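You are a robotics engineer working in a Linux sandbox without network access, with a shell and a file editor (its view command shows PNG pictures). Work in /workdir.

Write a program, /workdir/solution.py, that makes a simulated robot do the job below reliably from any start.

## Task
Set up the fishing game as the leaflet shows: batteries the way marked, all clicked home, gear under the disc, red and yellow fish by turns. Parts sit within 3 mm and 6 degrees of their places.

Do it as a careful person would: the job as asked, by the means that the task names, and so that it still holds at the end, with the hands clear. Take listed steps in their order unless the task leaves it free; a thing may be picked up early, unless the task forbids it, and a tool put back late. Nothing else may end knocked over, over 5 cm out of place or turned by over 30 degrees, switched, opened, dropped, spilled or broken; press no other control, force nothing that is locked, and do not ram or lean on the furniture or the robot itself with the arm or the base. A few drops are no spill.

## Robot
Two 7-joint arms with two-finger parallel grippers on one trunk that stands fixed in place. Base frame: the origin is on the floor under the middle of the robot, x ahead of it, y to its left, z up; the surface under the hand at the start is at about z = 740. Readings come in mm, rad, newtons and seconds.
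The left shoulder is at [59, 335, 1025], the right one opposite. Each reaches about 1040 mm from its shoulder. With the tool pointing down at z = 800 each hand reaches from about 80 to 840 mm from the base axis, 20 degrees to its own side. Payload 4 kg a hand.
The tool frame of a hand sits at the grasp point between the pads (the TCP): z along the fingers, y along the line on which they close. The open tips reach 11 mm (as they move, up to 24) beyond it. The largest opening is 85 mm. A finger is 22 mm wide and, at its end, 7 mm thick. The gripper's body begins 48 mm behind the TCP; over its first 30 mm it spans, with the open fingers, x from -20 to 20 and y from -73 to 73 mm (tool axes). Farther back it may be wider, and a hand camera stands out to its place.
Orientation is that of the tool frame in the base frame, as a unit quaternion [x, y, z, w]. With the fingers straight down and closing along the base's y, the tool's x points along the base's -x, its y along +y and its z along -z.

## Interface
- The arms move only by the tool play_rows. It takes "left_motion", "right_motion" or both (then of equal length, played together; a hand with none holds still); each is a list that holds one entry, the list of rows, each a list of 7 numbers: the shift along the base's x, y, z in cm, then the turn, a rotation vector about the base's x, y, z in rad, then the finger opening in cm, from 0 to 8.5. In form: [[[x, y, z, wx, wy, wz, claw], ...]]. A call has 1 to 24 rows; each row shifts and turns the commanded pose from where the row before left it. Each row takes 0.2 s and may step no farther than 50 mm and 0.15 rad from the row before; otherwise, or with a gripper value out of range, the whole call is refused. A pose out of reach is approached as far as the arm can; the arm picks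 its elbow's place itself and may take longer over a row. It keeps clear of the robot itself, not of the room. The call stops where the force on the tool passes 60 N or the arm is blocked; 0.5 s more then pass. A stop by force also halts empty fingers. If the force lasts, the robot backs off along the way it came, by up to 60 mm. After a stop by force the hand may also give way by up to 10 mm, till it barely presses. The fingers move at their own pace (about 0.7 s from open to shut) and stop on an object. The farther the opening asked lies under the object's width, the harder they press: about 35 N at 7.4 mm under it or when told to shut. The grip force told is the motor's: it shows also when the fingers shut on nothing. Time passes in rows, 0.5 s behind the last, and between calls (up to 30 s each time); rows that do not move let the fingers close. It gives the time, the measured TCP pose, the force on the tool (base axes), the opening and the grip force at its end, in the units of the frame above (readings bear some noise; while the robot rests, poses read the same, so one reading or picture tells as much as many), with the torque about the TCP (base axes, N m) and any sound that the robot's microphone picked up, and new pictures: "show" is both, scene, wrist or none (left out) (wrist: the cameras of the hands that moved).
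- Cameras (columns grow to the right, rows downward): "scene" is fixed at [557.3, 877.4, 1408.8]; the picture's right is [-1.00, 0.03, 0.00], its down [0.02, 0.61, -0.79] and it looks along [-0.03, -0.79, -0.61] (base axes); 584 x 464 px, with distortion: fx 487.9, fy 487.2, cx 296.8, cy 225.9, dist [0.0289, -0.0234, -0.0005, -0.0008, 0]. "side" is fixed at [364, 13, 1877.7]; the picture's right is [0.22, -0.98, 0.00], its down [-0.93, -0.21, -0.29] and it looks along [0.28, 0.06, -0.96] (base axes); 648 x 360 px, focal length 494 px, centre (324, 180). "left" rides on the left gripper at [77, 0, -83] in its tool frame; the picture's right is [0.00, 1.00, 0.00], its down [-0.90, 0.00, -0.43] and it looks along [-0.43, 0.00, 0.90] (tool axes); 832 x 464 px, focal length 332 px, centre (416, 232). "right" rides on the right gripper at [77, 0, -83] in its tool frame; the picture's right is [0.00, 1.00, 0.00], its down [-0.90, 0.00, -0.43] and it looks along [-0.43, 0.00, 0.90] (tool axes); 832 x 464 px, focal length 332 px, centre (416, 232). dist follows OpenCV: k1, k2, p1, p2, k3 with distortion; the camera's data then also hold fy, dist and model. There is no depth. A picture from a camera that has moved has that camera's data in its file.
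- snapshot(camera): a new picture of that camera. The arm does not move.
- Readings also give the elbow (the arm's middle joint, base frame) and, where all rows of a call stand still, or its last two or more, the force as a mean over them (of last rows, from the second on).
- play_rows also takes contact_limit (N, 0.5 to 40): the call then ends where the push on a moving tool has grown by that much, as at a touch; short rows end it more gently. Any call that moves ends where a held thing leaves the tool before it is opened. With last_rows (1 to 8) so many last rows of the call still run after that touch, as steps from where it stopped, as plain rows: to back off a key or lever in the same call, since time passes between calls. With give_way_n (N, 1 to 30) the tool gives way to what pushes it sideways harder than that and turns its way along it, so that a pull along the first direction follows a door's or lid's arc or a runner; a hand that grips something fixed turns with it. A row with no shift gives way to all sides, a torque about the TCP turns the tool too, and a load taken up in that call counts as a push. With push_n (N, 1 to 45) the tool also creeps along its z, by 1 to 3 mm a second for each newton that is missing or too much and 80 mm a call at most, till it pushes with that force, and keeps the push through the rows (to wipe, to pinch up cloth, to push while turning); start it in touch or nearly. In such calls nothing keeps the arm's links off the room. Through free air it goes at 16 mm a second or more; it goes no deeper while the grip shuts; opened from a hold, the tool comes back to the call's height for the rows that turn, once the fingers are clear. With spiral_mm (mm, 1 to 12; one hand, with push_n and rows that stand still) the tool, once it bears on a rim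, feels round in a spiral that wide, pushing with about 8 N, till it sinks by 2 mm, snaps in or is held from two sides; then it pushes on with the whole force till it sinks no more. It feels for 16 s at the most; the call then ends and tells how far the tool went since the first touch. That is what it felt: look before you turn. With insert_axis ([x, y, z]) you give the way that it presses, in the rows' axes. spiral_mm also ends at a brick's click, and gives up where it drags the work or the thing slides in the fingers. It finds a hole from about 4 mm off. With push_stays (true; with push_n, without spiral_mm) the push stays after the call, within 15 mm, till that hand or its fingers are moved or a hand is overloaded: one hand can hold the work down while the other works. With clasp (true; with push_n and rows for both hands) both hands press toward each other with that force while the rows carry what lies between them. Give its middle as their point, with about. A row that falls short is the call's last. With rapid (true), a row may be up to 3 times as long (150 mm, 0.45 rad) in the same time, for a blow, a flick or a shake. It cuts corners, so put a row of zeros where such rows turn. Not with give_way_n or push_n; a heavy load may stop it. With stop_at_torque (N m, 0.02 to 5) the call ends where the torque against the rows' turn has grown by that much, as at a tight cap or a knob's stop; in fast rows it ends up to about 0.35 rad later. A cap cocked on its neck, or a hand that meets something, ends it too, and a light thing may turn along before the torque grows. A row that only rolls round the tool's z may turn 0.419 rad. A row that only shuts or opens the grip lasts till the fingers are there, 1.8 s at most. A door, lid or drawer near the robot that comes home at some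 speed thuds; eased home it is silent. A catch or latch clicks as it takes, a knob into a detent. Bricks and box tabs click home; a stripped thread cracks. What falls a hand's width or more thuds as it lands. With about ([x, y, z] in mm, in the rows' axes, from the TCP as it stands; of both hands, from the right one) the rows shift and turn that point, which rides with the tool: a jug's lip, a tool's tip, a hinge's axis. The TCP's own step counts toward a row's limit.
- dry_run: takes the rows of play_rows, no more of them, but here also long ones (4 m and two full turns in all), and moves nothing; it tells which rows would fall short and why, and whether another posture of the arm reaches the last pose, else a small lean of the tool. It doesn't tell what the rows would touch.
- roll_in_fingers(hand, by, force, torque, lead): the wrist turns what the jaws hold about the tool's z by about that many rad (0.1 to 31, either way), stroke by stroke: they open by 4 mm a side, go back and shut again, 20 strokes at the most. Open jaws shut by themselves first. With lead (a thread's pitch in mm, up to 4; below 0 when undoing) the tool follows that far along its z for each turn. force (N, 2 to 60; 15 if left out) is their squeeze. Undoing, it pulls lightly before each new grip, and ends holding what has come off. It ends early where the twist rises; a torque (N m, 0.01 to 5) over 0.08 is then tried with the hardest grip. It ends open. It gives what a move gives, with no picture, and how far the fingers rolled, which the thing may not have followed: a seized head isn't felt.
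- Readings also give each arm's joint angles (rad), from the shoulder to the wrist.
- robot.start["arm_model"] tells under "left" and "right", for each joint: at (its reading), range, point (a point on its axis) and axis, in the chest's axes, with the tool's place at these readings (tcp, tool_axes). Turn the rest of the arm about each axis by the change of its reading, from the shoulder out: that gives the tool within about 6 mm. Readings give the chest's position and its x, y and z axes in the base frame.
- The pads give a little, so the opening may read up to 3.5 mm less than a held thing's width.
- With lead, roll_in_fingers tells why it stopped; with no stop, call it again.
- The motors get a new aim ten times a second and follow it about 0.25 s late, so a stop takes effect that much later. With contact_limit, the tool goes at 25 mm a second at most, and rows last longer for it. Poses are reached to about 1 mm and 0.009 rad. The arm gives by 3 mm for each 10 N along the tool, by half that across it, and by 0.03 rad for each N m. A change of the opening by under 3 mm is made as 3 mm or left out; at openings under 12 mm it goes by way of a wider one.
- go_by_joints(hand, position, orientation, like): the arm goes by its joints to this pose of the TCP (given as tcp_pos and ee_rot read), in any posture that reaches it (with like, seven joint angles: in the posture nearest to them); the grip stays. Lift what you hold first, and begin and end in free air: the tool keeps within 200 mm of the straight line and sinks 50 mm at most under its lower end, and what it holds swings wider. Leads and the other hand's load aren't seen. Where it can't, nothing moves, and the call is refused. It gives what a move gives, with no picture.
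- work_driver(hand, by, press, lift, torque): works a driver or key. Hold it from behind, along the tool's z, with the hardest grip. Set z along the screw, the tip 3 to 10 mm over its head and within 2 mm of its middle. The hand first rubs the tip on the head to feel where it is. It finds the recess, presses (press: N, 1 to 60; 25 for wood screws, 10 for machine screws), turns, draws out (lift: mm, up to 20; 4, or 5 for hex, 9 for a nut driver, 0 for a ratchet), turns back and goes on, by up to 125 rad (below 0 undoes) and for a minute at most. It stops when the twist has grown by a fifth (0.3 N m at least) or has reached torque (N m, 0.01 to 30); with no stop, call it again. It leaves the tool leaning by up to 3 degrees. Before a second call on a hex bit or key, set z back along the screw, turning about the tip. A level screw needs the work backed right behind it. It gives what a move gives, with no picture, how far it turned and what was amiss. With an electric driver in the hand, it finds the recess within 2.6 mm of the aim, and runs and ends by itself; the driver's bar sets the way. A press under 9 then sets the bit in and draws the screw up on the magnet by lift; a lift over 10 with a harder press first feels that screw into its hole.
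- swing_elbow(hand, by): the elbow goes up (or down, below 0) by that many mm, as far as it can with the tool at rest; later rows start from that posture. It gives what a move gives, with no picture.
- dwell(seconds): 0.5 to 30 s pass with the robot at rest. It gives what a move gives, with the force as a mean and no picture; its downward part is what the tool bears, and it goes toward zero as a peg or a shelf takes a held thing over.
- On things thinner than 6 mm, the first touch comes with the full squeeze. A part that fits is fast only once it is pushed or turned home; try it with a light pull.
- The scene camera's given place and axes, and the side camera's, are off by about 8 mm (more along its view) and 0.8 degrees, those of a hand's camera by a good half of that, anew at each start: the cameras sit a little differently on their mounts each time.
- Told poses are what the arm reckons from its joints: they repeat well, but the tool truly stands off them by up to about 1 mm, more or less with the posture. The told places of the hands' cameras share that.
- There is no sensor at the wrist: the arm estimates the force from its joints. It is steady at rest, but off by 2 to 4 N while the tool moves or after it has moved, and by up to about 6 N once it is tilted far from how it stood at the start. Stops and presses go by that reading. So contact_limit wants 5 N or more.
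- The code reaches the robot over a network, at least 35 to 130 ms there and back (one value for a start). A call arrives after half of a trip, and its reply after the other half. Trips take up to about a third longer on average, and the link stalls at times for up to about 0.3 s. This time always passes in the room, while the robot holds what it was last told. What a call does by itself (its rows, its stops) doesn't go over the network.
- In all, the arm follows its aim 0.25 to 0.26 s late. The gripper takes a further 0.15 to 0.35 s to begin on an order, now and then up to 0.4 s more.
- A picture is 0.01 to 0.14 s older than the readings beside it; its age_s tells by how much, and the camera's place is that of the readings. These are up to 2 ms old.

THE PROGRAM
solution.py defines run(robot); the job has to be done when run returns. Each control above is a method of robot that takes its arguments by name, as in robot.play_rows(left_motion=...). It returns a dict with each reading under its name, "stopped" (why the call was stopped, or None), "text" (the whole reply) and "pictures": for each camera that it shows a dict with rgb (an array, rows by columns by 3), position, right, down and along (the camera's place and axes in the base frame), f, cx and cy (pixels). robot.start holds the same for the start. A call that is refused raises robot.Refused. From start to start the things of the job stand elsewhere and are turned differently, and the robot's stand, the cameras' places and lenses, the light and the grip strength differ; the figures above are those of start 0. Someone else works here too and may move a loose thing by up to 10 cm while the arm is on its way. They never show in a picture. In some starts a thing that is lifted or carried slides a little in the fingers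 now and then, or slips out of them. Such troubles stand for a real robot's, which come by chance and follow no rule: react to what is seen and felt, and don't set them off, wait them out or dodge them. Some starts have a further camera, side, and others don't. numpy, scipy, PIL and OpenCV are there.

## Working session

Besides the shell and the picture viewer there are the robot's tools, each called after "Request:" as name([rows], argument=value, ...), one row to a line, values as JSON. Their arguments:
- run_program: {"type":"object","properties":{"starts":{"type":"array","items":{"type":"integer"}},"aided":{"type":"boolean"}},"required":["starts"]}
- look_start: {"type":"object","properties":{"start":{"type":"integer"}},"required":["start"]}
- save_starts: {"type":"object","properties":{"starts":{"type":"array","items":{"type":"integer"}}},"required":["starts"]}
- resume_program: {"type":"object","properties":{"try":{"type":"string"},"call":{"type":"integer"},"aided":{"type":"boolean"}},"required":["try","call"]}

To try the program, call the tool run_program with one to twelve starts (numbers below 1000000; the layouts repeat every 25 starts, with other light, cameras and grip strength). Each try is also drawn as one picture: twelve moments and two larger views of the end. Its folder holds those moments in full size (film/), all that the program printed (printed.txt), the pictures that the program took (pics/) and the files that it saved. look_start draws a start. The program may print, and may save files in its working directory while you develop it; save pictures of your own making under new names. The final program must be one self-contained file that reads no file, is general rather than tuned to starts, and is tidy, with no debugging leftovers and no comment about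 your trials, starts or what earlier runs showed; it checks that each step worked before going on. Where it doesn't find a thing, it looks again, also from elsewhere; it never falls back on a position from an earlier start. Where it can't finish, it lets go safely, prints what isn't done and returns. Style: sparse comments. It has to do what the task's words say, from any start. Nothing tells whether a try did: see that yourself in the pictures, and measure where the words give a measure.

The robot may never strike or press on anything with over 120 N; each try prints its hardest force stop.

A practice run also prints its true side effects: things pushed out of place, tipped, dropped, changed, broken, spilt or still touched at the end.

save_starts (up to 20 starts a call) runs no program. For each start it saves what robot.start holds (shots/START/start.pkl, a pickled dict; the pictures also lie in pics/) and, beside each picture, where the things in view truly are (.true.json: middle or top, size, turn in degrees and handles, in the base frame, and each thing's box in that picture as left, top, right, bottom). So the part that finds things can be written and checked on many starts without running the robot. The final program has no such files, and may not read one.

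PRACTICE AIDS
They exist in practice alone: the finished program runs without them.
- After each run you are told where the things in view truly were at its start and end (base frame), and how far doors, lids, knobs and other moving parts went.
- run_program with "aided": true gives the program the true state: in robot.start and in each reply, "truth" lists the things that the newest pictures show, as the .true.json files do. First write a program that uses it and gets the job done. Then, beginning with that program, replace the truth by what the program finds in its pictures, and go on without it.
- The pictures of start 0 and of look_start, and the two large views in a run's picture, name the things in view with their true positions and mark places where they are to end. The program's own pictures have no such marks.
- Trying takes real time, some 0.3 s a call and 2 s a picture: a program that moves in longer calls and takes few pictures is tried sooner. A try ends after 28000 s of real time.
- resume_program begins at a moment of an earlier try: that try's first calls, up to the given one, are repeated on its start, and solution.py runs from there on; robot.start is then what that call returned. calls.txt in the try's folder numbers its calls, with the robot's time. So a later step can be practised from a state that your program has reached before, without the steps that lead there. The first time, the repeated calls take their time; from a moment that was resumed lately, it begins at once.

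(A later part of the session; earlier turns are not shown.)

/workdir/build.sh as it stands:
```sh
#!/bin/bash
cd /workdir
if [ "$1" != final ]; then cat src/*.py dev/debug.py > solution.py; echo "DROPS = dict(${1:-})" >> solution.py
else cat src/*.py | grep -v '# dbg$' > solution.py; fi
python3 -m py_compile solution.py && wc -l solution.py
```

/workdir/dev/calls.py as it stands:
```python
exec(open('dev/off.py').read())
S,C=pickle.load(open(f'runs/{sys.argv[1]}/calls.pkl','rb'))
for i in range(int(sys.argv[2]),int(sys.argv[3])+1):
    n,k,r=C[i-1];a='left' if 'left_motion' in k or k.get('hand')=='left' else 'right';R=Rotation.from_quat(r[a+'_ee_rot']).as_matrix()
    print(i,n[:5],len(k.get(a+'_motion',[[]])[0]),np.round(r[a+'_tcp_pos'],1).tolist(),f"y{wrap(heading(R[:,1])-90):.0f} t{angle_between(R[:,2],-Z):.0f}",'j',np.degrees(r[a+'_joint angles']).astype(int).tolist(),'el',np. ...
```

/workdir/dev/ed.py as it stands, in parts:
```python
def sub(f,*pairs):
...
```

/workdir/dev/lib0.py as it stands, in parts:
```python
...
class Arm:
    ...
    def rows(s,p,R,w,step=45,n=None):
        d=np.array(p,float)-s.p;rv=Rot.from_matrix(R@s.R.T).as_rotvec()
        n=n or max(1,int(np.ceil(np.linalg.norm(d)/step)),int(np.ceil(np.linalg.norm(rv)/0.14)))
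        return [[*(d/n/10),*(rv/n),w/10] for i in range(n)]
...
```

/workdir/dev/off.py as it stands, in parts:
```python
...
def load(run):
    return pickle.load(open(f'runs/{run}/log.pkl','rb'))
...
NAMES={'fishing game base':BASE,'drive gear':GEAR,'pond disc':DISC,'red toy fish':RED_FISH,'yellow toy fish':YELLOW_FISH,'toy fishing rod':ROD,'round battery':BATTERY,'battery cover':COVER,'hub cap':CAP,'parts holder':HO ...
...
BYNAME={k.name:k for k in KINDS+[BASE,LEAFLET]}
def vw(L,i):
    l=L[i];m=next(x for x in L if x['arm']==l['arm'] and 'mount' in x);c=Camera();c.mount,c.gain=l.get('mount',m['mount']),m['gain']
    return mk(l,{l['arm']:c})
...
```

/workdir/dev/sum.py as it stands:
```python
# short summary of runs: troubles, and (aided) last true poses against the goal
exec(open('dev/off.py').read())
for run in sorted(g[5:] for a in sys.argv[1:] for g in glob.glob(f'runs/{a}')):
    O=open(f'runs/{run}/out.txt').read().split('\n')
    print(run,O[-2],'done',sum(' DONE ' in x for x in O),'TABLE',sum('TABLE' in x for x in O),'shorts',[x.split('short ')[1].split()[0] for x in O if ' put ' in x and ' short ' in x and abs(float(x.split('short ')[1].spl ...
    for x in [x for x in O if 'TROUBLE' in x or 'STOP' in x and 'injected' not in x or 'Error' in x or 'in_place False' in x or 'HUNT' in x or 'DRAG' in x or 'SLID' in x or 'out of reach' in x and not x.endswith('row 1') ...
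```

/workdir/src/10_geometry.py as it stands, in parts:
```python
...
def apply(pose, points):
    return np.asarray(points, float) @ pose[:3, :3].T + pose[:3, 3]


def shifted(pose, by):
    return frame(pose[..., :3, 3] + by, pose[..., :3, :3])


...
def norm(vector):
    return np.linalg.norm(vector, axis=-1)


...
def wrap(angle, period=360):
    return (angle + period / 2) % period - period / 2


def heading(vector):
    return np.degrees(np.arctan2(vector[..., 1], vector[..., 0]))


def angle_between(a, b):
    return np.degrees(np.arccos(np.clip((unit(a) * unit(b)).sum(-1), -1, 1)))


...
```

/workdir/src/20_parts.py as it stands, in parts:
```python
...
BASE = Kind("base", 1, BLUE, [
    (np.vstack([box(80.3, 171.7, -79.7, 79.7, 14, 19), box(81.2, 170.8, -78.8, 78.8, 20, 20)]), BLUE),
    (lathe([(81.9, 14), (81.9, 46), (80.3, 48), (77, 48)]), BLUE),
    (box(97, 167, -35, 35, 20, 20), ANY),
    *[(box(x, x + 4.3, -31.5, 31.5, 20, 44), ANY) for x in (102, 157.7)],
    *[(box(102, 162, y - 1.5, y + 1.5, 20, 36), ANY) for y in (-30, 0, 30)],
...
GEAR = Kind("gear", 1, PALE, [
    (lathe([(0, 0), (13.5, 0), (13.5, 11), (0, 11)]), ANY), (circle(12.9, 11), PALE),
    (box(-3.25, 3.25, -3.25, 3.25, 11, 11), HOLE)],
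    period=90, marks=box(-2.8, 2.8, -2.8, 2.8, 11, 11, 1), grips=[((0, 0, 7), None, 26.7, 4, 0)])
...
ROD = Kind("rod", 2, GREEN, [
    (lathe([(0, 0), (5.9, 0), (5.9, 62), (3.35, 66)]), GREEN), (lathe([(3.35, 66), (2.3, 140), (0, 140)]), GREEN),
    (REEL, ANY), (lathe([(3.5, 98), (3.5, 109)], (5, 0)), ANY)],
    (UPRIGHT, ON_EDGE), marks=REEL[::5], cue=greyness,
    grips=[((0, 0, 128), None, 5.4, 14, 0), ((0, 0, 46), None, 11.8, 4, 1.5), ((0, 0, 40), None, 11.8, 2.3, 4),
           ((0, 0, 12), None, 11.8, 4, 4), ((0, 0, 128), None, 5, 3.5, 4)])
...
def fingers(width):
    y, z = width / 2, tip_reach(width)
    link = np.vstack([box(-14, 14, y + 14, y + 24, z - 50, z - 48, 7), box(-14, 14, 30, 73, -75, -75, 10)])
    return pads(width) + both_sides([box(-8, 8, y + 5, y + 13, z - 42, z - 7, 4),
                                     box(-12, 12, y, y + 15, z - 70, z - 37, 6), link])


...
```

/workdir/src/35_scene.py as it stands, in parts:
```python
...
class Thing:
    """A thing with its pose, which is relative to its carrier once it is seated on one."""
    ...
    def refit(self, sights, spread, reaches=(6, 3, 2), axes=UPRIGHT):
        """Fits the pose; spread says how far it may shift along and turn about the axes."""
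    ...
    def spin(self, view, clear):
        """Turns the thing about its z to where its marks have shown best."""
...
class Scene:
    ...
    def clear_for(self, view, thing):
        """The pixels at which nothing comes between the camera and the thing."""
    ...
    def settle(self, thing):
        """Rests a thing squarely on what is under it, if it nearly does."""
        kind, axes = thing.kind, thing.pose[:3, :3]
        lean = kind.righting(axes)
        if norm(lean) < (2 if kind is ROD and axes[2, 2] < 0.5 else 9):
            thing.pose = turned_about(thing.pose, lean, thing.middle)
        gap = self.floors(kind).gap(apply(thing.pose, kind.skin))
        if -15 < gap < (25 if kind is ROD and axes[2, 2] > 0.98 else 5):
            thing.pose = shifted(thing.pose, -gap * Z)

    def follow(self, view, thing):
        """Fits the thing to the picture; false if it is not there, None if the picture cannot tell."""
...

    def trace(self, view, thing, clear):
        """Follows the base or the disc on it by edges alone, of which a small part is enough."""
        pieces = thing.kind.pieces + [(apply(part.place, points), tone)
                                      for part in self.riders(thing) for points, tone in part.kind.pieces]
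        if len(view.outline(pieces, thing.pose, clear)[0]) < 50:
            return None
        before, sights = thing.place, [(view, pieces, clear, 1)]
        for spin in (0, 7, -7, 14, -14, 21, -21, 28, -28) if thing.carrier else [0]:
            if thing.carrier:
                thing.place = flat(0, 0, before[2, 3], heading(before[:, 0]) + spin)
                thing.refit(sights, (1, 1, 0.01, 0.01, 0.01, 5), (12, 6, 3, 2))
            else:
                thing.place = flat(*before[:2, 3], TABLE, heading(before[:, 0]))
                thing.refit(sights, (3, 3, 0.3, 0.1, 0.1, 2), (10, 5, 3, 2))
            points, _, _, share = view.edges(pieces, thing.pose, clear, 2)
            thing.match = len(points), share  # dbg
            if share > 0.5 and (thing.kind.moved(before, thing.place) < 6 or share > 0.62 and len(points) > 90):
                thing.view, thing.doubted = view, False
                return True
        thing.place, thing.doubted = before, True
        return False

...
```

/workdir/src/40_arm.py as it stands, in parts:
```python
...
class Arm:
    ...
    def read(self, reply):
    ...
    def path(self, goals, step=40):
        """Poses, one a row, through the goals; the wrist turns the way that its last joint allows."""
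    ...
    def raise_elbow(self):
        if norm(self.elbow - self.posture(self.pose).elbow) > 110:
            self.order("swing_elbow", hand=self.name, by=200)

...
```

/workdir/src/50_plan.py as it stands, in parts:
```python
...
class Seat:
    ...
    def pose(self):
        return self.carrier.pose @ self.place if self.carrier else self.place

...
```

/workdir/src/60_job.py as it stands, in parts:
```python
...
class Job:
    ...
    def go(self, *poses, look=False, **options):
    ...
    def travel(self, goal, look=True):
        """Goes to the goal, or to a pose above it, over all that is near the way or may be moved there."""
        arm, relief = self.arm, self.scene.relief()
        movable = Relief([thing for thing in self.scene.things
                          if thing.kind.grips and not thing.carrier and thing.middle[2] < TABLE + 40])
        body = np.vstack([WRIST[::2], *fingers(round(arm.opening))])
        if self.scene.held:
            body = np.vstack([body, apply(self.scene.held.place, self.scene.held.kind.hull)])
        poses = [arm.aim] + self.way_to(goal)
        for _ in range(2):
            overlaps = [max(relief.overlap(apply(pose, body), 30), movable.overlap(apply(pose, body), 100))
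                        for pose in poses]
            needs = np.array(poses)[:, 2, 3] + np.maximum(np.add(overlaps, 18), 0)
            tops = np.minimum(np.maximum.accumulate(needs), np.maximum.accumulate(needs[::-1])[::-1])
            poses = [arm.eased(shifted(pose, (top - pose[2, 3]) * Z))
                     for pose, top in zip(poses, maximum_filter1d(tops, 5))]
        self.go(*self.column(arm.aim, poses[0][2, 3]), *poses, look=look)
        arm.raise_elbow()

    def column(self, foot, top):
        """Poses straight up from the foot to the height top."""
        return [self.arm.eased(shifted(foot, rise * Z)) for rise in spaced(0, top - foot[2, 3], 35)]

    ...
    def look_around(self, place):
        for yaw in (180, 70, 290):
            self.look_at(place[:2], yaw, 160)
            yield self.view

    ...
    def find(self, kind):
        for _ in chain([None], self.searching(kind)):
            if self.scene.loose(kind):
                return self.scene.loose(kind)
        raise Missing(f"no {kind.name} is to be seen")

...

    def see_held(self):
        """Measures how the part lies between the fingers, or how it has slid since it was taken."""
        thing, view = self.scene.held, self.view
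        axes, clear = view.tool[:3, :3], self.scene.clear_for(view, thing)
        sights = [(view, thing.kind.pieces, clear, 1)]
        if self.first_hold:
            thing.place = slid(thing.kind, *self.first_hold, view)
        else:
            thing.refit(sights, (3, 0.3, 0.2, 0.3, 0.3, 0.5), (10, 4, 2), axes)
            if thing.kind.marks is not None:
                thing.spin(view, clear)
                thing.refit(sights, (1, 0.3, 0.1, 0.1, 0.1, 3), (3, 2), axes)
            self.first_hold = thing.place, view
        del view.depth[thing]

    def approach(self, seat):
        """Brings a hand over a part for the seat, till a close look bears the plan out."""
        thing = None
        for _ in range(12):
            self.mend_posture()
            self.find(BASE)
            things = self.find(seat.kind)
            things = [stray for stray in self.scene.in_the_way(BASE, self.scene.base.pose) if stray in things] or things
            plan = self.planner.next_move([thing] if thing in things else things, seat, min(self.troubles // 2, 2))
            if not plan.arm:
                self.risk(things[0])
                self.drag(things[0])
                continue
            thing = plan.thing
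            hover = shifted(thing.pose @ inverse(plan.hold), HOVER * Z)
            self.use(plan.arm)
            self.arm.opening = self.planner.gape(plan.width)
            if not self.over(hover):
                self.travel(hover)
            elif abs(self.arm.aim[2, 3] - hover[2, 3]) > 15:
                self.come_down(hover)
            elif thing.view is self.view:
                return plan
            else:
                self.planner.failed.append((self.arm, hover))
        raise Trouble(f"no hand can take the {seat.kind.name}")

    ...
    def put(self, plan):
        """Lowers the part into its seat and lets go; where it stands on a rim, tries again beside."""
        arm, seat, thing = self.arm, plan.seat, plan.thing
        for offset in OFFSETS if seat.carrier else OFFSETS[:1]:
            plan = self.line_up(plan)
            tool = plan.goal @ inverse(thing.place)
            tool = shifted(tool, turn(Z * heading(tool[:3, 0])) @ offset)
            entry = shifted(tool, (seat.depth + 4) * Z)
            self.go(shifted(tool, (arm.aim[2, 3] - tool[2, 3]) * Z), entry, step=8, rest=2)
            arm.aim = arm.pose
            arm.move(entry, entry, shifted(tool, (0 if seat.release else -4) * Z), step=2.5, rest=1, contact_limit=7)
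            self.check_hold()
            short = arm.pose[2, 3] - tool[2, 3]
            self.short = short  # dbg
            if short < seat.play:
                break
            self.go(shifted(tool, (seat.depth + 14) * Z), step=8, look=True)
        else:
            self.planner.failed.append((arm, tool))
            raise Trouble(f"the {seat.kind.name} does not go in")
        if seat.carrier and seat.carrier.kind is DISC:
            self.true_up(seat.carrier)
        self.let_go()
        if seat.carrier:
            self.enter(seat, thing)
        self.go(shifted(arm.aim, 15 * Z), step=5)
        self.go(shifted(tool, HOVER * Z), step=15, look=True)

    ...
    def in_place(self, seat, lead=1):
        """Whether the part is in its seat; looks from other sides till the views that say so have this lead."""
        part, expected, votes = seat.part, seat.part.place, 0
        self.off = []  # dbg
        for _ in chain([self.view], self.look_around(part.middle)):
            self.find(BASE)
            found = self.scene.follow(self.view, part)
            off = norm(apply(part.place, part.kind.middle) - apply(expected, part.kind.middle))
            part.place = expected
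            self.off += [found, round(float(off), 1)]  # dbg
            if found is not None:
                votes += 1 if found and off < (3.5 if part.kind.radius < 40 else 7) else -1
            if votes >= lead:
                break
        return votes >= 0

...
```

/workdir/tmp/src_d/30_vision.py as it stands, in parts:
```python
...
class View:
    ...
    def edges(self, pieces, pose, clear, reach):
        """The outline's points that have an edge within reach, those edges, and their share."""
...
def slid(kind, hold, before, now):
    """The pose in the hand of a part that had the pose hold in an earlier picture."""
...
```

```bash
cd /workdir; export OMP_NUM_THREADS=1; cat > tmp/e.py <<'EOF'
exec(open('dev/ed.py').read())
sub('35',('''    def trace(self, view, thing, clear):''','''    def sits(self, view, part):
        """Whether a seated part shows just where it belongs; None if the picture cannot tell."""
        kind, place, middle = part.kind, part.place, part.middle
        found = self.follow(view, part)
        if found:
            near, clear = norm(part.middle - middle) < (3.5 if kind.radius < 40 else 7), self.clear_for(view, part)
            part.refit([(view, kind.pieces, clear, 1)], (2, 2, 0.3, 1, 1, 1), (4, 2))
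            found = bool(near and view.edges(kind.pieces, part.pose, clear, 2)[3] > 0.56)
        part.place = place
        return found

    def trace(self, view, thing, clear):'''))
sub('60',('''        part, expected, votes = seat.part, seat.part.place, 0
''','''        votes = 0
''' ),('''        for _ in chain([self.view], self.look_around(part.middle)):''','''            if votes >= lead:''','''        for _ in chain([self.view], self.look_around(seat.part.middle)):
            self.find(BASE)
            votes += {True: 1, None: 0, False: -1}[self.scene.sits(self.view, seat.part)]
            self.off += [votes, 0]  # dbg
'''))
EOF
cat dev/ed.py; python tmp/e.py; sed -n '/def in_place/,/def press/p' src/60*; N=30 python dev/sum.py '021*' | cut -c1-170 | grep -v slipped | head -50
```

```text
def sub(f,*pairs):
    f=__import__('glob').glob(f'src/{f}*')[0];s=open(f).read()
    for p in pairs:
        if len(p)==3:
            a=s.index(p[0]);b=s.index(p[1],a) if p[1] else len(s);s=s[:a]+p[2]+s[b:]
        else:
            assert s.count(p[0])==1,(s.count(p[0]),p[0]);s=s.replace(*p)
    open(f,'w').write(s)
    def in_place(self, seat, lead=1):
        """Whether the part is in its seat; looks from other sides till the views that say so have this lead."""
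        votes = 0
        self.off = []  # dbg
        for _ in chain([self.view], self.look_around(seat.part.middle)):
            self.find(BASE)
            votes += {True: 1, None: 0, False: -1}[self.scene.sits(self.view, seat.part)]
            self.off += [votes, 0]  # dbg
            if votes >= lead:
                break
        return votes >= 0

    def press(self, seat, force):
021_start328 1287s p206 c470 END done 14 TABLE 0 shorts [] lined 26 press 4
     109s p17 c33   HUNT battery [ 603. -157.  819.] (0s) [0.9 1. ] askew False [ 690.  -158.9  752.8] yaw -5 tilt 90 TRUE d[-0.   0.1 -0.2] yaw -5.0 tilt 10
     129s p22 c42    held SLID [-0.   0.   2.5] 0.0 [ 547.3 -155.9  817.9] yaw 14 tilt 90 TRUE d[-0.7  0.1 -0.1] yaw 14.0 tilt 0
     133s p23 c44    held SLID [-0.   0.   2.5] 0.0 [ 548.1 -155.9  804.1] yaw 14 tilt 90 TRUE d[-0.9  0.1  0.1] yaw 14.0 tilt 0
     194s p34 c70  in_place False battery [False, 0.0, False, 0.0, True, 11.1, False, 0.0]
     212s p37 c74   HUNT battery [ 556. -184.  782.] (0s) [0.9 1. ] askew False [ 679.6 -271.7  752.7] yaw -180 tilt 90 TRUE d[ 1.6  0.3 -0.3] yaw -180.0 tilt 52
     315s p53 c112   HUNT cover [ 569. -336.  828.] (19s) 0.98 askew True [ 575.6 -394.9  751. ] yaw -45 tilt 4 TRUE d[ 0.7 -0.2 -1. ] yaw -45.0 tilt 3
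     492s p80 c183 TROUBLE in put the gear does not go in [ 487.  -186.8  812.3] yaw 14 tilt 0 w 26.4
     602s p99 c228   HUNT disc [422. -71. 852.] (0s) [1. 1.] askew False [413.1  18.8 740. ] yaw -31 tilt 0 TRUE d[0.1 0.8 0.5] yaw -151.0 tilt 0
     695s p115 c263  in_place False hub cap [False, 0.0, False, 0.0, False, 0.0, False, 0.0]
     713s p118 c267   HUNT hub cap [ 425. -202.  813.] (8s) 0.81 askew False [ 453.9 -215.5  789.9] yaw -43 tilt 0 TRUE d[ 0.9  0.5 -0.1] yaw 55.0 tilt 0
     814s p133 c303  in_place False red fish [True, 20.1, None, 0.0, False, 0.0, None, 0.0]
     832s p136 c307   HUNT red fish [ 477. -189.  795.] (6s) 0.85 askew False [ 480.7 -171.   790. ] yaw 22 tilt 0 TRUE d[ 0.7  1.  -0. ] yaw 15.0 tilt 0
     1144s p185 c425   HUNT rod [ 672. -347.  868.] (11s) 0.76 askew False [ 668.2 -373.7  750. ] yaw -34 tilt 0 TRUE d[ 3.2 -0.7  0. ] yaw -89.0 tilt 0
     1228s p198 c452   HUNT rod [ 656. -397.  868.] (10s) 0.79 askew False [ 672.6 -429.9  749.9] yaw -21 tilt 0 TRUE d[ 2.6 -0.9 -0.1] yaw -89.0 tilt 0
021_start350 1788s p287 c650 END done 14 TABLE 23 shorts [] lined 26 press 5
     150s p24 c49  in_place False battery [True, 1.9, False, 0.0, False, 0.0, False, 0.0]
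     168s p27 c53   HUNT battery [750.  45. 782.] (0s) [0.8 0.8] askew False [864.   95.5 752.8] yaw 90 tilt 90 TRUE d[ 0.  -1.5 -0.2] yaw 91.0 tilt 80
     228s p37 c78   DRAG (0s) left [865.   98.2 790.6] yaw 167 tilt 30 [-24.   -1.   -1.5]
     338s p52 c118   HUNT battery [670.   0. 844.] (7s) 0.74 askew False [635.2 -10.7 772.5] yaw -161 tilt 90 TRUE d[-0.8  0.3 -0.5] yaw 20.0 tilt 88
     511s p80 c184   HUNT cover [668. -42. 826.] (0s) [0.9 0.8] askew False [ 637.3 -107.4  739.9] yaw 7 tilt 0 TRUE d[ 1.3 -0.4 -0.1] yaw 7.0 tilt 0
     611s p97 c222   HUNT gear [ 570. -163.  811.] (0s) [0.9 1. ] askew False [ 548.7 -180.7  740. ] yaw -30 tilt 0 TRUE d[-0.3  0.3  0.5] yaw 150.0 tilt 0
     749s p120 c275   HUNT hub cap [635.  10. 840.] (0s) [0.9 1. ] askew False [687.2 -96.3 758. ] yaw 179 tilt 0 TRUE d[ 1.2 -0.3 -0. ] yaw 45.0 tilt 170
     851s p135 c316    STOP stopped in row 5 (left hand): the held thing left the tool; the commanded pose is now the measured one
     924s p148 c344   HUNT red fish [666.  77. 855.] (0s) [0.9 1. ] askew False [618.3 217.8 751.4] yaw 40 tilt 88 TRUE d[0.5 0.7 0.1] yaw -47.0 tilt 90
     1097s p176 c413   HUNT red fish [501.   1. 828.] (0s) [0.9 1. ] askew False [460.3   1.9 740. ] yaw -68 tilt 0 TRUE d[-0.7 -1.1 -0. ] yaw -69.0 tilt 0
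     1220s p198 c460   HUNT yellow fish [566.  44. 856.] (6s) 0.89 askew False [465.5 -87.7 751.4] yaw -150 tilt 88 TRUE d[-1.  -0.5  0.1] yaw -60.0 tilt 90
     1356s p220 c510   HUNT yellow fish [535. -18. 852.] (0s) [0.9 1. ] askew False [452.8  -0.2 751.4] yaw 62 tilt 88 TRUE d[-0.8 -0.6  0.1] yaw -27.0 tilt 90
     1474s p241 c557   HUNT rod [ 694. -112.  879.] (13s) 0.95 askew False [ 707.1 -170.1  753.9] yaw 156 tilt 83 TRUE d[ 0.5 -0.7  3.6] yaw -33.0 tilt 82
     1544s p252 c581 TROUBLE in take the fingers did not close on the rod [ 643.2 -278.5  777.6] yaw -122 tilt 30 w 18.2
     1566s p256 c587   HUNT rod [ 670. -228.  757.] (14s) 0.93 askew False [ 706.  -170.1  752.3] yaw 124 tilt 81 TRUE d[-0.3 -1.   3. ] yaw -33.0 tilt 82
     1632s p264 c604  in_place False rod [False, 0.0, False, 0.0, False, 0.0, False, 0.0]
     1651s p267 c608   HUNT rod [761. -35. 830.] (14s) 0.93 askew False [682.  -87.1 755.2] yaw -18 tilt 75 TRUE d[-0.3 -0.2  4.7] yaw 166.0 tilt 77
021_start361 1573s p252 c572 END done 14 TABLE 18 shorts ['3.7', '1.6'] lined 20 press 4
     106s p17 c31   HUNT battery [ 704. -257.  920.] (0s) [0.9 1. ] askew False [ 924.5 -332.6  752.8] yaw -107 tilt 90 TRUE d[-0.5  1.4 -0.2] yaw -108.0 tilt 80
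     188s p28 c60   DRAG (0s) right [ 946.7 -331.3  764.8] yaw -153 tilt 40 [-168.  -36.    6.]
     291s p43 c97   HUNT battery [607.  -2. 818.] (0s) [0.7 1. ] askew False [411.4  64.3 752.8] yaw 114 tilt 90 TRUE d[-0.6  0.3 -0.2] yaw 114.0 tilt 46
     383s p58 c131   HUNT cover [664. -50. 825.] (20s) 0.66 askew False [ 601.2 -207.2  777. ] yaw -170 tilt 10 TRUE d[ 0.3 -0.3  1.2] yaw -79.0 tilt 180
     594s p88 c206   HUNT gear [ 503. -214.  830.] (0s) [0.9 1. ] askew False [ 466.6 -280.3  740. ] yaw 45 tilt 0 TRUE d[-0.4  0.7  0.5] yaw 134.0 tilt 0
     725s p111 c257   HUNT hub cap [ 459. -372.  814.] (0s) [0.9 1. ] askew False [ 527.1 -381.3  739.9] yaw -1 tilt 0 TRUE d[-0.9  0.7 -0.1] yaw 35.0 tilt 0
     817s p127 c293   HUNT red fish [592.  91. 829.] (0s) [0.9 1. ] askew False [589.4 137.4 751.3] yaw -81 tilt 88 TRUE d[ 0.6 -0.3  0. ] yaw 9.0 tilt 90
     902s p143 c327   HUNT red fish [545. 258. 818.] (0s) [1. 1.] askew False [568.7 328.2 751.4] yaw -141 tilt 88 TRUE d[ 0.1 -0.4  0. ] yaw -51.0 tilt 90
     1064s p171 c394   HUNT red fish [538. -46. 860.] (7s) 0.82 askew False [534.9 -15.5 790.1] yaw 161 tilt 0 TRUE d[-0.1 -0.5  0.1] yaw 37.0 tilt 0
     1200s p193 c444   HUNT yellow fish [489. -59. 855.] (0s) [0.8 1. ] askew False [486.5 115.  751.4] yaw -165 tilt 88 TRUE d[ 0.2 -0.2  0.1] yaw 104.0 tilt 90
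     1342s p215 c496   HUNT yellow fish [557. -45. 860.] (5s) 0.7 askew False [538.1 -23.7 790. ] yaw 171 tilt 0 TRUE d[ 0.1 -0.7  0. ] yaw -64.0 tilt 0
     1426s p230 c526   HUNT rod [ 682. -226.  978.] (13s) 0.77 askew False [ 670.8 -243.7  750. ] yaw -133 tilt 0 TRUE d[1.8 0.3 0. ] yaw -91.0 tilt 0
     1514s p244 c555   HUNT rod [ 674. -269.  868.] (10s) 0.81 askew False [ 669.6 -299.6  749.9] yaw -117 tilt 0 TRUE d[ 2.6  0.4 -0.1] yaw -94.0 tilt 0
021_start367 1544s p264 c561 END done 14 TABLE 12 shorts ['1.8'] lined 17 press 4
     113s p17 c32   HUNT battery [564.  38. 821.] (0s) [0.9 1. ] askew False [629.8 -38.  752.7] yaw 150 tilt 90 TRUE d[-0.2 -2.  -0.3] yaw 150.0 tilt 83
     223s p35 c73   HUNT battery [555. -23. 820.] (0s) [0.8 0.5] askew False [793.1  79.6 752.8] yaw -80 tilt 90 TRUE d[-0.9  1.6 -0.2] yaw -80.0 tilt 166
```

```bash
cd /workdir; sed -n '/DONE cover/,/DONE gear/p' runs/021_start328/out.txt | sed 's/TRUE//; s/yaw /y/g; s/tilt /t/g; s/  */ /g' | cut -c1-190 | head -50
```

```text
380s p60 c131 DONE cover cpu 32
380s p60 c131 plan gear 1.8 (0.3s) left w 26.7 [632.7 56. 766.9] y171 t0 -> seat [ 480.9 -188.2 786.8] y-166 t0 | thing [632.7 56. 740. ] y-9 t0 d[0.7 0. 0.5] y171.0 t0
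392s p61 c133 plan gear 1.2 (0.2s) left w 26.7 [632.4 56. 766.9] y171 t0 -> seat [ 479.7 -188. 786.7] y-166 t0 | thing [632.4 56. 740. ] y-9 t0 d[0.4 0. 0.5] y171.0 t0
396s p62 c135 plan gear 1.3 (0.2s) left w 26.7 [632.6 55.9 766.9] y170 t0 -> seat [ 479. -188.3 786.7] y-166 t0 | thing [632.6 55.9 740. ] y-10 t0 d[ 0.6 -0.1 0.5] y171.0 t0
403s p64 c139 held [632.4 56.3 740. ] y-9 t0 d[ 0.4 0.3 -0.5] y171.0 t0
405s p64 c140 took w 26.9
410s p65 c141 held [ 478.8 -188.7 809.2] y14 t0 d[-0.2 0.3 -0.3] y-155.0 t0
413s p66 c143 held [ 480.5 -188.1 784.8] y14 t0 d[-0.5 -0.1 -0.7] y-155.0 t0
421s p67 c145 held [ 480.8 -188.8 808.6] y-166 t0 d[-0.2 0.2 0.1] y26.0 t0
424s p68 c147 held [ 481.5 -188.4 784.2] y-166 t0 d[ 0.5 -0.5 -0.3] y26.0 t0
424s p68 c147 lined 1.2 [179.0, 0.98] [ 425. -202.2 739.5] y14 t0 d[0.7 0.1 0. ] y14.0 t0
430s p69 c150 held [ 481.8 -188.2 785.1] y-166 t0 d[-0.1 -0.2 -0.4] y25.0 t0
430s p69 c150 lined 1.2 [176.0, 0.99] [ 424.7 -202.2 739.5] y14 t0 d[ 0.5 -0.1 0. ] y14.0 t0
436s p70 c153 held [ 481.1 -188.3 784.3] y-166 t0 d[ 0.1 -0.3 -0.2] y25.0 t0
436s p70 c153 lined 1.2 [178.0, 0.99] [ 424.7 -202.2 739.5] y14 t0 d[ 0.5 -0.1 0. ] y14.0 t0
442s p71 c156 held [ 479. -188.6 784.4] y-166 t0 d[ 0. 0.4 -0.1] y25.0 t0
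442s p71 c156 lined 1.2 [179.0, 0.99] [ 424.6 -202. 739.6] y14 t0 d[0.3 0.3 0.1] y14.0 t0
448s p72 c159 held [ 483.4 -186.8 784.3] y-166 t0 d[ 0.4 0.2 -0.2] y25.0 t0
448s p72 c159 lined 1.2 [179.0, 0.98] [ 424.8 -202.2 739.5] y14 t0 d[ 0.5 -0.1 0. ] y14.0 t0
453s p73 c162 held [ 481.4 -191.1 784.6] y-166 t0 d[ 0.4 -0. 0.1] y25.0 t0
453s p73 c162 lined 1.2 [178.0, 0.99] [ 424.9 -202.2 739.6] y14 t0 d[0.7 0. 0.1] y14.0 t0
459s p74 c165 held [ 480.9 -185.5 784. ] y-166 t0 d[-0.2 -0.5 -0.5] y25.0 t0
459s p74 c165 lined 1.2 [178.0, 0.99] [ 424.9 -202.1 739.4] y14 t0 d[ 0.7 0.1 -0.1] y14.0 t0
465s p75 c168 held [ 477.4 -188.1 784.2] y-166 t0 d[ 0.4 -0.1 -0.3] y25.0 t0
465s p75 c168 lined 1.2 [179.0, 0.98] [ 424.8 -202.1 739.5] y14 t0 d[ 0.6 -0.1 0.1] y14.0 t0
470s p76 c171 held [ 484.2 -187.5 784.4] y-166 t0 d[ 0.1 -0.5 -0.1] y25.0 t1
470s p76 c171 lined 1.2 [179.0, 0.99] [ 424.9 -202.1 739.6] y14 t0 d[ 0.7 -0.1 0.1] y14.0 t0
476s p77 c174 held [ 481.1 -190.1 784.8] y-166 t0 d[ 0.1 -0.1 0.3] y25.0 t1
476s p77 c174 lined 1.2 [177.0, 0.98] [ 424.7 -202.4 739.7] y14 t0 d[ 0.5 -0.3 0.2] y14.0 t0
481s p78 c177 held [ 480.2 -185. 784.6] y-166 t0 d[ 0.2 -0. 0.1] y25.0 t1
481s p78 c177 lined 1.2 [179.0, 1.0] [ 424.8 -201.9 739.5] y14 t0 d[ 0.6 0.1 -0. ] y14.0 t0
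486s p79 c180 held [ 474.3 -189.2 784.6] y-166 t0 d[ 0.3 -0.2 0.1] y25.0 t1
486s p79 c180 lined 1.2 [177.0, 0.97] [ 424.8 -202.3 739.7] y14 t0 d[0.5 0. 0.1] y14.0 t0
492s p80 c183 held [ 487.3 -186.8 785.3] y-166 t0 d[ 0.3 0.2 -0.2] y25.0 t1
492s p80 c183 TROUBLE in put the gear does not go in [ 487. -186.8 812.3] y14 t0 w 26.4
496s p81 c184 held [513.3 -0.2 808.6] y-160 t0 d[ 0.3 -0.3 0.1] y32.0 t1
500s p82 c186 held [513.1 0.2 753.6] y-160 t0 d[0.1 0.1 0.1] y32.0 t1
500s p82 c186 lined 0.0 [129.0, 0.88] [ 426. -203.1 739.6] y14 t0 d[ 1.8 -0.8 0. ] y14.0 t0
509s p83 c191 put gear short -0.2 d[ 0.3 -0.2 0.5] y31.0 t0
514s p84 c193 plan gear 1.5 (0.3s) left w 26.7 [513.8 -0.5 766.9] y27 t0 -> seat [ 481.4 -188.1 786.6] y-166 t0 | thing [513.8 -0.5 740. ] y-153 t0 d[-0.2 -0.5 0.5] y31.0 t0
519s p85 c195 plan gear 1.5 (0.3s) left w 26.7 [513.6 -0.4 766.9] y31 t0 -> seat [ 481.7 -188.9 786.4] y-166 t0 | thing [513.6 -0.4 740. ] y-149 t0 d[-0.4 -0.4 0.5] y31.0 t0
526s p87 c199 held [514. -0.3 739.9] y-149 t0 d[-0. -0.3 -0.6] y31.0 t0
528s p87 c200 took w 26.9
535s p88 c202 held [ 483.2 -189. 808. ] y15 t0 d[ 0.2 -0. -0.5] y-165.0 t0
538s p89 c204 held [ 480.3 -188.4 785.1] y14 t0 d[ 0.3 0.6 -0.4] y-166.0 t0
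538s p89 c204 lined 1.2 [308.0, 0.9] [ 424.3 -202.2 739.7] y14 t0 d[-0. 0. 0.2] y14.0 t0
547s p90 c209 put gear short 0.2 d[-0.6 0.1 0.3] y-166.0 t0
559s p91 c212 in_place True gear [True, 0.4, True, 0.3]
559s p91 c212 DONE gear cpu 16
```

```bash
cd /workdir; export OMP_NUM_THREADS=1; cat > dev/heldspin.py <<'EOF'
exec(open('dev/off.py').read())
import re,os
kind=BYNAME[sys.argv[1]];rows=[]
for d in sorted(sum([glob.glob('runs/'+g) for g in sys.argv[2:]],[])):
    run=os.path.basename(d);L=load(run);out=[]
    for i,l in enumerate(L):
        for n,P in l.get('things',[]):
            if n==kind.name and abs(l['w']-kind.grips[0][2])<1.5 and norm(apply(P,kind.grips[0][0])-l['tool'][:3,3])<30 and P[2,2]>.95:
                c=[t for t in l['truth'] or [] if NAMES.get(t['name']) is kind]
                if not c: continue
                v=vw(L,i);th=Thing(kind,P);t=min(c,key=lambda t:norm(t['centre']-th.middle));e0=wrap(heading(P[:,0])-t['yaw'],kind.period)
                th.spin(v,v.clear);e1=wrap(heading(th.pose[:,0])-t['yaw'],kind.period)
                th.refit([(v,kind.pieces,v.clear,1)],(1,.3,.1,.1,.1,3),(3,2),v.tool[:3,:3]);e2=wrap(heading(th.pose[:,0])-t['yaw'],kind.period)
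                rows.append((e0,e1,e2))
                if max(map(abs,rows[-1]))>5: out.append(f"{i}:{e0:.0f}/{e1:.0f}/{e2:.0f}")
    if out: print(run,*out[:8])
print(len(rows),np.percentile(abs(np.array(rows)),[50,80,95,100],axis=0))
EOF
python dev/heldspin.py gear '01[4-9]*' '02*'
```

```text
015_start200 50:1/5/3
017_start309 97:14/5/2 98:14/3/1 99:14/3/1 100:14/-1/-0 101:14/4/1 102:14/3/1 103:14/5/2 104:14/5/2
018_start313 69:-0/6/5
019_start325 92:-3/28/28 93:-4/28/27
021_start328 65:-11/5/4 66:-11/6/4 67:-12/2/2 68:-12/-1/-1 69:-11/-1/-0 70:-11/-1/-0 71:-11/6/4 72:-11/4/3
124 [[ 0.89  1.54  0.82]
 [10.87  2.93  1.54]
 [13.94  5.16  2.73]
 [14.06 28.21 28.18]]
```

```bash
cd /workdir; export OMP_NUM_THREADS=1; cat > tmp/e.py <<'EOF'
exec(open('dev/ed.py').read())
sub('60',('''    def see_held(self):''','''    def approach(self, seat):''','''    def measure_hold(self):
        """Measures how the part lies between the fingers."""
        thing, view = self.scene.held, self.view
        axes, clear = view.tool[:3, :3], self.scene.clear_for(view, thing)
        sights = [(view, thing.kind.pieces, clear, 1)]
        thing.refit(sights, (3, 0.3, 0.2, 0.3, 0.3, 0.5), (10, 4, 2), axes)
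        if thing.kind.marks is not None:
            thing.spin(view, clear)
            thing.refit(sights, (1, 0.3, 0.1, 0.1, 0.1, 3), (3, 2), axes)
        self.first_hold = thing.place, view
        del view.depth[thing]

    def see_held(self):
        if self.first_hold:
            self.scene.held.place = slid(self.scene.held.kind, *self.first_hold, self.view)
        else:
            self.measure_hold()

'''),('''            self.go(shifted(tool, (seat.depth + 14) * Z), step=8, look=True)
''','''            self.go(shifted(tool, (seat.depth + 14) * Z), step=8, look=True)
            if thing.kind is GEAR:
                thing.votes = 0
                self.measure_hold()
'''))
EOF
python tmp/e.py; grep -n "TROUBLE" runs/020_start335/out.txt runs/020_start342/out.txt | grep -v slipped | cut -c1-200; sed -n '/DONE gear/,/DONE disc/p' runs/020_start342/out.txt | sed 's/TRUE//; s/yaw /y/g; s/tilt /t/g; s/  */ /g' | cut -c1-190 | head -24
```

```text
runs/020_start335/out.txt:166:931s p150 c283 TROUBLE in take the fingers did not close on the disc [551.9  12.4 831.9] yaw 122 tilt 10 w 47.3
runs/020_start335/out.txt:202:1126s p179 c342 TROUBLE in approach the right arm stopped short [ 669.9 -411.   832.5] yaw -143 tilt 31 w 42.8
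runs/020_start342/out.txt:118:534s p84 c195 TROUBLE in put the disc does not go in [397.9   3.  866. ] yaw -113 tilt 29 w 31.1
344s p57 c128 DONE gear cpu 9
344s p57 c128 plan disc 0.5 (0.1s) left w 34 [562.8 233.8 792.8] y93 t0 -> seat [405.6 15.9 815.5] y90 t0 | thing [562.8 233.8 740.1] y3 t0 d[-0.2 -0.2 0.6] y-177.0 t0
354s p58 c130 plan disc 0.0 (0.1s) left w 34 [563.2 233.9 792.7] y93 t0 -> seat [405.6 15.9 815.5] y90 t0 | thing [563.2 233.9 740. ] y3 t0 d[ 0.2 -0.1 0.5] y-177.0 t0
358s p59 c132 plan disc 0.0 (0.1s) left w 34 [563.2 233.7 792.7] y93 t0 -> seat [405.6 15.9 815.5] y90 t0 | thing [563.2 233.7 739.9] y3 t0 d[ 0.2 -0.3 0.4] y-177.0 t0
365s p61 c136 held [563.3 233.9 739.9] y3 t0 d[ 0.2 -0.1 -0.6] y-177.0 t0
366s p61 c137 took w 34.0
366s p61 c137 INJECT disc
374s p61 c139 TROUBLE in line_up the disc has slipped out of the fingers [405.4 15.9 882.8] y90 t0 w 25.2
378s p62 c141 scene +disc[390. 43. 780.]t0
388s p64 c144 swing_elbow [ 29. 31. -19. 95. 12. 56. 100.]
396s p65 c146 HUNT disc [405. 16. 851.] (14s) 0.97 askew False [408. 20.2 802.5] y-108 t18 d[ 0. 0.3 -0.1] y179.0 t18
416s p66 c147 plan disc 0.5 (0.1s) left w 34 [411.6 30.1 853.5] y-109 t0 -> seat [404.7 10.6 814.9] y-109 t18 | thing [408.1 19.8 802.5] y-120 t18 d[ 0.1 -0.1 -0.1] y179.0 t18
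421s p67 c148 plan disc 0.1 (0.1s) left w 34 [411.4 30.6 853.4] y-107 t0 -> seat [404.9 11.2 814.7] y-107 t18 | thing [408.2 20.2 802.4] y-120 t18 d[ 0.1 0.3 -0.1] y179.0 t18
425s p68 c150 plan disc 0.1 (0.1s) left w 34 [411.6 31. 861.3] y-109 t0 -> seat [404.6 11. 814.7] y-110 t17 | thing [408.1 21.1 810.2] y-120 t17 d[0.2 0.9 7.7] y179.0 t18
432s p70 c154 held [408.1 21.9 810.1] y-117 t17 d[0.1 0.7 7.7] y-179.0 t18
434s p70 c155 took w 31.4
436s p71 c156 held [406.2 15.5 845.9] y-121 t0 d[-0.8 -1.4 8.4] y179.0 t1
439s p71 c157 swing_elbow [ 61. 36. 13. 88. 8. 65. -121.]
442s p72 c159 held [406. 16.4 818.7] y-121 t0 d[-1. -1.5 8.2] y179.0 t1
442s p72 c159 lined 0.0 [156.0, 1.0] [406. 16.1 739.7] y-0 t0 d[-0.9 -0.2 0.2] y0.0 t0
451s p73 c162 held [406.3 16.5 819.2] y-120 t0 d[-0.7 -1.5 7.7] y179.0 t1
451s p73 c162 lined 0.0 [154.0, 1.0] [406.5 16. 739.9] y-0 t0 d[-0.5 -0.3 0.4] y0.0 t0
460s p74 c165 held [406.7 16.3 818.8] y-120 t0 d[-1.3 -1.7 8.3] y179.0 t2
460s p74 c165 lined 0.0 [154.0, 1.0] [406.2 16. 739.8] y-0 t0 d[-0.7 -0.4 0.2] y0.0 t0
```

```bash
cd /workdir; export OMP_NUM_THREADS=1; cat > tmp/e.py <<'EOF'
exec(open('dev/ed.py').read())
sub('35',('''        if norm(lean) < (2 if kind is ROD and axes[2, 2] < 0.5 else 9):
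''','''        square = norm(lean) < (2 if kind is ROD and axes[2, 2] < 0.5 else 9)
        if square:
'''),('''        if -15 < gap <''','''        if (-15 if square else -4) < gap <'''))
EOF
python tmp/e.py; sed -n 192,206p runs/020_start335/out.txt | sed 's/TRUE//; s/yaw /y/g; s/tilt /t/g; s/  */ /g' | cut -c1-260
```

```text
1074s p173 c329 took w 29.6
1074s p173 c329 INJECT hub cap
1080s p173 c331 TROUBLE in line_up the hub cap has slipped out of the fingers [ 668.8 -248.9 853.6] y-142 t10 w 20.7
1088s p175 c334 scene +hub cap[ 672. -414. 749.]t180
1101s p177 c337 HUNT hub cap [ 670. -249. 835.] (0s) [0.9 1. ] askew False [ 673. -413.9 758. ] y-180 t0 d[ 1. -1.9 0. ] y57.0 t170
1101s p177 c337 plan hub cap 14.8 (2.7s) right w 29.7 [ 672.9 -398.9 766.6] y90 t60 -> TABLE [481.1 12.4 769.8] y-135 t30 | thing [ 673. -413.9 758. ] y-180 t0 d[ 1. -1.9 0. ] y57.0 t170
1111s p178 c339 swing_elbow [ 20. 66. 5. 59. 52. 83. -127.]
1111s p178 c339 plan hub cap 14.4 (2.6s) right w 29.7 [ 673.3 -397. 766.6] y90 t60 -> TABLE [481.1 12.4 769.8] y-135 t30 | thing [ 673.4 -412. 758. ] y-180 t0 d[ 1.4 -0. 0. ] y57.0 t170
1117s p179 c341 plan hub cap 15.2 (2.4s) right w 29.7 [ 667. -419.9 770.9] y-131 t40 -> TABLE [ 453.9 -153. 767.3] y90 t41 | thing [ 673.8 -411.6 758.5] y169 t9 d[ 0.7 -0.5 0.6] y57.0 t170
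1126s p179 c342 STOP stopped in row 24 (right hand): the arm was blocked (upper arm on something outside); the commanded pose is now the measured one
1126s p179 c342 TROUBLE in approach the right arm stopped short [ 669.9 -411. 832.5] y-143 t31 w 42.8
1132s p179 c344 swing_elbow [-31. 41. -17. 84. -23. 44. 70.]
1134s p180 c345 plan hub cap 15.3 (2.4s) right w 29.7 [ 666.9 -420.5 770.8] y54 t40 -> TABLE [468.7 19.7 767.3] y90 t41 | thing [ 672.9 -411.7 758.4] y174 t9 d[-0.1 -0.7 0.5] y57.0 t170
1144s p181 c347 plan hub cap 14.8 (2.5s) right w 29.7 [ 667.2 -420. 770.8] y49 t40 -> TABLE [468.7 34.3 767.5] y90 t40 | thing [ 673.6 -411.4 758.4] y170 t10 d[ 0.2 -0.1 0.5] y57.0 t170
1150s p182 c349 plan hub cap 14.9 (2.4s) right w 29.7 [ 666.5 -419.8 770.9] y47 t40 -> TABLE [468.7 34.4 767.4] y90 t40 | thing [ 673.4 -411.6 758.4] y167 t10 d[ 0.1 -0.3 0.6] y57.0 t170
```

```bash
cd /workdir; export OMP_NUM_THREADS=1; python dev/calls.py 020_start335 337 345 | cut -c1-220; cat > dev/elbows.py <<'EOF'
import sys,glob,pickle,numpy as np
for d in sorted(sum([glob.glob('runs/'+g) for g in sys.argv[1:]],[])):
    S,C=pickle.load(open(d+'/calls.pkl','rb'))
    e=np.array([c[2]['right_elbow'] for c in C]);l=np.array([c[2]['left_elbow'] for c in C])
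    print(d[5:],'right y min',e[:,1].min().round(),'@',e[:,1].argmin(),'zmin',e[:,2].min().round(),'left ymax',l[:,1].max().round(),'zmin',l[:,2].min().round(),'swings',sum(c[0]=='swing_elbow' for c in C),[i for i,c in enumerate(C) if 'blocked' in (c[2]['stopped'] or '')])
EOF
python dev/elbows.py '01[6-9]*' '02*'
```

```text
337 play_ 10 [669.7, -248.7, 899.6] y78 t0 j [17, 49, 24, 60, -19, 73, -97] el [366, -237, 1298] F [0, 0, -1] w 70.0  
338 play_ 13 [673.7, -398.6, 856.5] y91 t60 j [36, 72, 46, 59, 15, 71, -108] el [389, -98, 1147] F [0, 2, 1] w 42.8  
339 swing 0 [673.4, -398.9, 856.4] y91 t60 j [20, 66, 5, 59, 51, 83, -126] el [424, -202, 1193] F [0, 2, -1] w 42.8  each, approached as far as the arm can: row 1
340 play_ 3 [673.8, -397.4, 855.8] y91 t60 j [20, 66, 5, 58, 51, 83, -126] el [424, -201, 1192] F [1, 1, 0] w 42.8  
341 play_ 6 [673.8, -396.8, 821.5] y90 t60 j [20, 70, 5, 57, 50, 82, -128] el [433, -196, 1167] F [-1, 2, 2] w 42.8  
342 play_ 24 [669.9, -411.0, 832.5] y-143 t31 j [-51, 62, -59, 86, 39, 37, 26] el [285, -625, 1224] F [2, 0, 0] w 42.8 stopped in row 24 (right hand): the arm  
343 play_ 8 [670.2, -410.8, 910.4] y-143 t31 j [-52, 56, -64, 83, 33, 46, 28] el [265, -612, 1261] F [1, -2, -1] w 42.8  
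344 swing 0 [670.1, -410.5, 910.6] y-143 t31 j [-31, 40, -17, 83, -23, 43, 70] el [291, -477, 1344] F [2, -2, -1] w 42.8  each, approached as far as the arm can: row 1
345 play_ 5 [670.1, -410.6, 910.5] y-143 t31 j [-31, 40, -17, 83, -23, 43, 70] el [291, -477, 1344] F [2, -2, -1] w 70.0  
016_start107 right y min -484.0 @ 36 zmin 1196.0 left ymax 473.0 zmin 1193.0 swings 0 []
016_start222 right y min -414.0 @ 2 zmin 1134.0 left ymax 501.0 zmin 1185.0 swings 1 []
017_start302 right y min -525.0 @ 27 zmin 1172.0 left ymax 479.0 zmin 1112.0 swings 7 []
017_start305 right y min -549.0 @ 424 zmin 1156.0 left ymax 435.0 zmin 1124.0 swings 3 []
017_start309 right y min -505.0 @ 639 zmin 1116.0 left ymax 551.0 zmin 1120.0 swings 13 []
018_start304 right y min -515.0 @ 0 zmin 1191.0 left ymax 410.0 zmin 1142.0 swings 3 []
018_start311 right y min -569.0 @ 213 zmin 1108.0 left ymax 499.0 zmin 1143.0 swings 14 []
018_start313 right y min -526.0 @ 22 zmin 1158.0 left ymax 453.0 zmin 1075.0 swings 9 []
019_start325 right y min -476.0 @ 23 zmin 1090.0 left ymax 466.0 zmin 1068.0 swings 11 []
019_start328 right y min -685.0 @ 161 zmin 1111.0 left ymax 376.0 zmin 1172.0 swings 95 []
019_start331 right y min -502.0 @ 203 zmin 1130.0 left ymax 509.0 zmin 1075.0 swings 6 []
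020_start328 right y min -529.0 @ 0 zmin 1193.0 left ymax 635.0 zmin 1139.0 swings 8 []
020_start332 right y min -508.0 @ 72 zmin 1190.0 left ymax 538.0 zmin 1103.0 swings 5 []
020_start335 right y min -625.0 @ 341 zmin 1107.0 left ymax 470.0 zmin 1077.0 swings 12 [341]
020_start342 right y min -436.0 @ 35 zmin 1206.0 left ymax 523.0 zmin 1135.0 swings 13 []
021_start328 right y min -529.0 @ 0 zmin 1151.0 left ymax 375.0 zmin 1166.0 swings 5 []
021_start350 right y min -565.0 @ 573 zmin 1096.0 left ymax 469.0 zmin 1056.0 swings 12 []
021_start361 right y min -525.0 @ 32 zmin 1075.0 left ymax 502.0 zmin 1101.0 swings 7 []
021_start367 right y min -426.0 @ 14 zmin 1137.0 left ymax 512.0 zmin 1117.0 swings 9 []
```

```bash
cd /workdir; export OMP_NUM_THREADS=1; cat > tmp/e.py <<'EOF'
exec(open('dev/ed.py').read())
sub('60',('''        self.go(*self.column(arm.aim, poses[0][2, 3]), *poses, look=look)
        arm.raise_elbow()
''','''        poses = self.column(arm.aim, poses[0][2, 3]) + poses
        # The elbow wanders off while a leaning tool turns.
        stage = 8 if angle_between(np.array(poses)[:, :3, 2], -Z).max() > 25 else len(poses)
        for done in range(0, len(poses), stage):
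            self.go(*poses[done:done + stage], look=look and done + stage >= len(poses))
            arm.raise_elbow()
'''))
EOF
python tmp/e.py; cp -r src tmp/src_e; ./build.sh
```

```text
2083 solution.py
```

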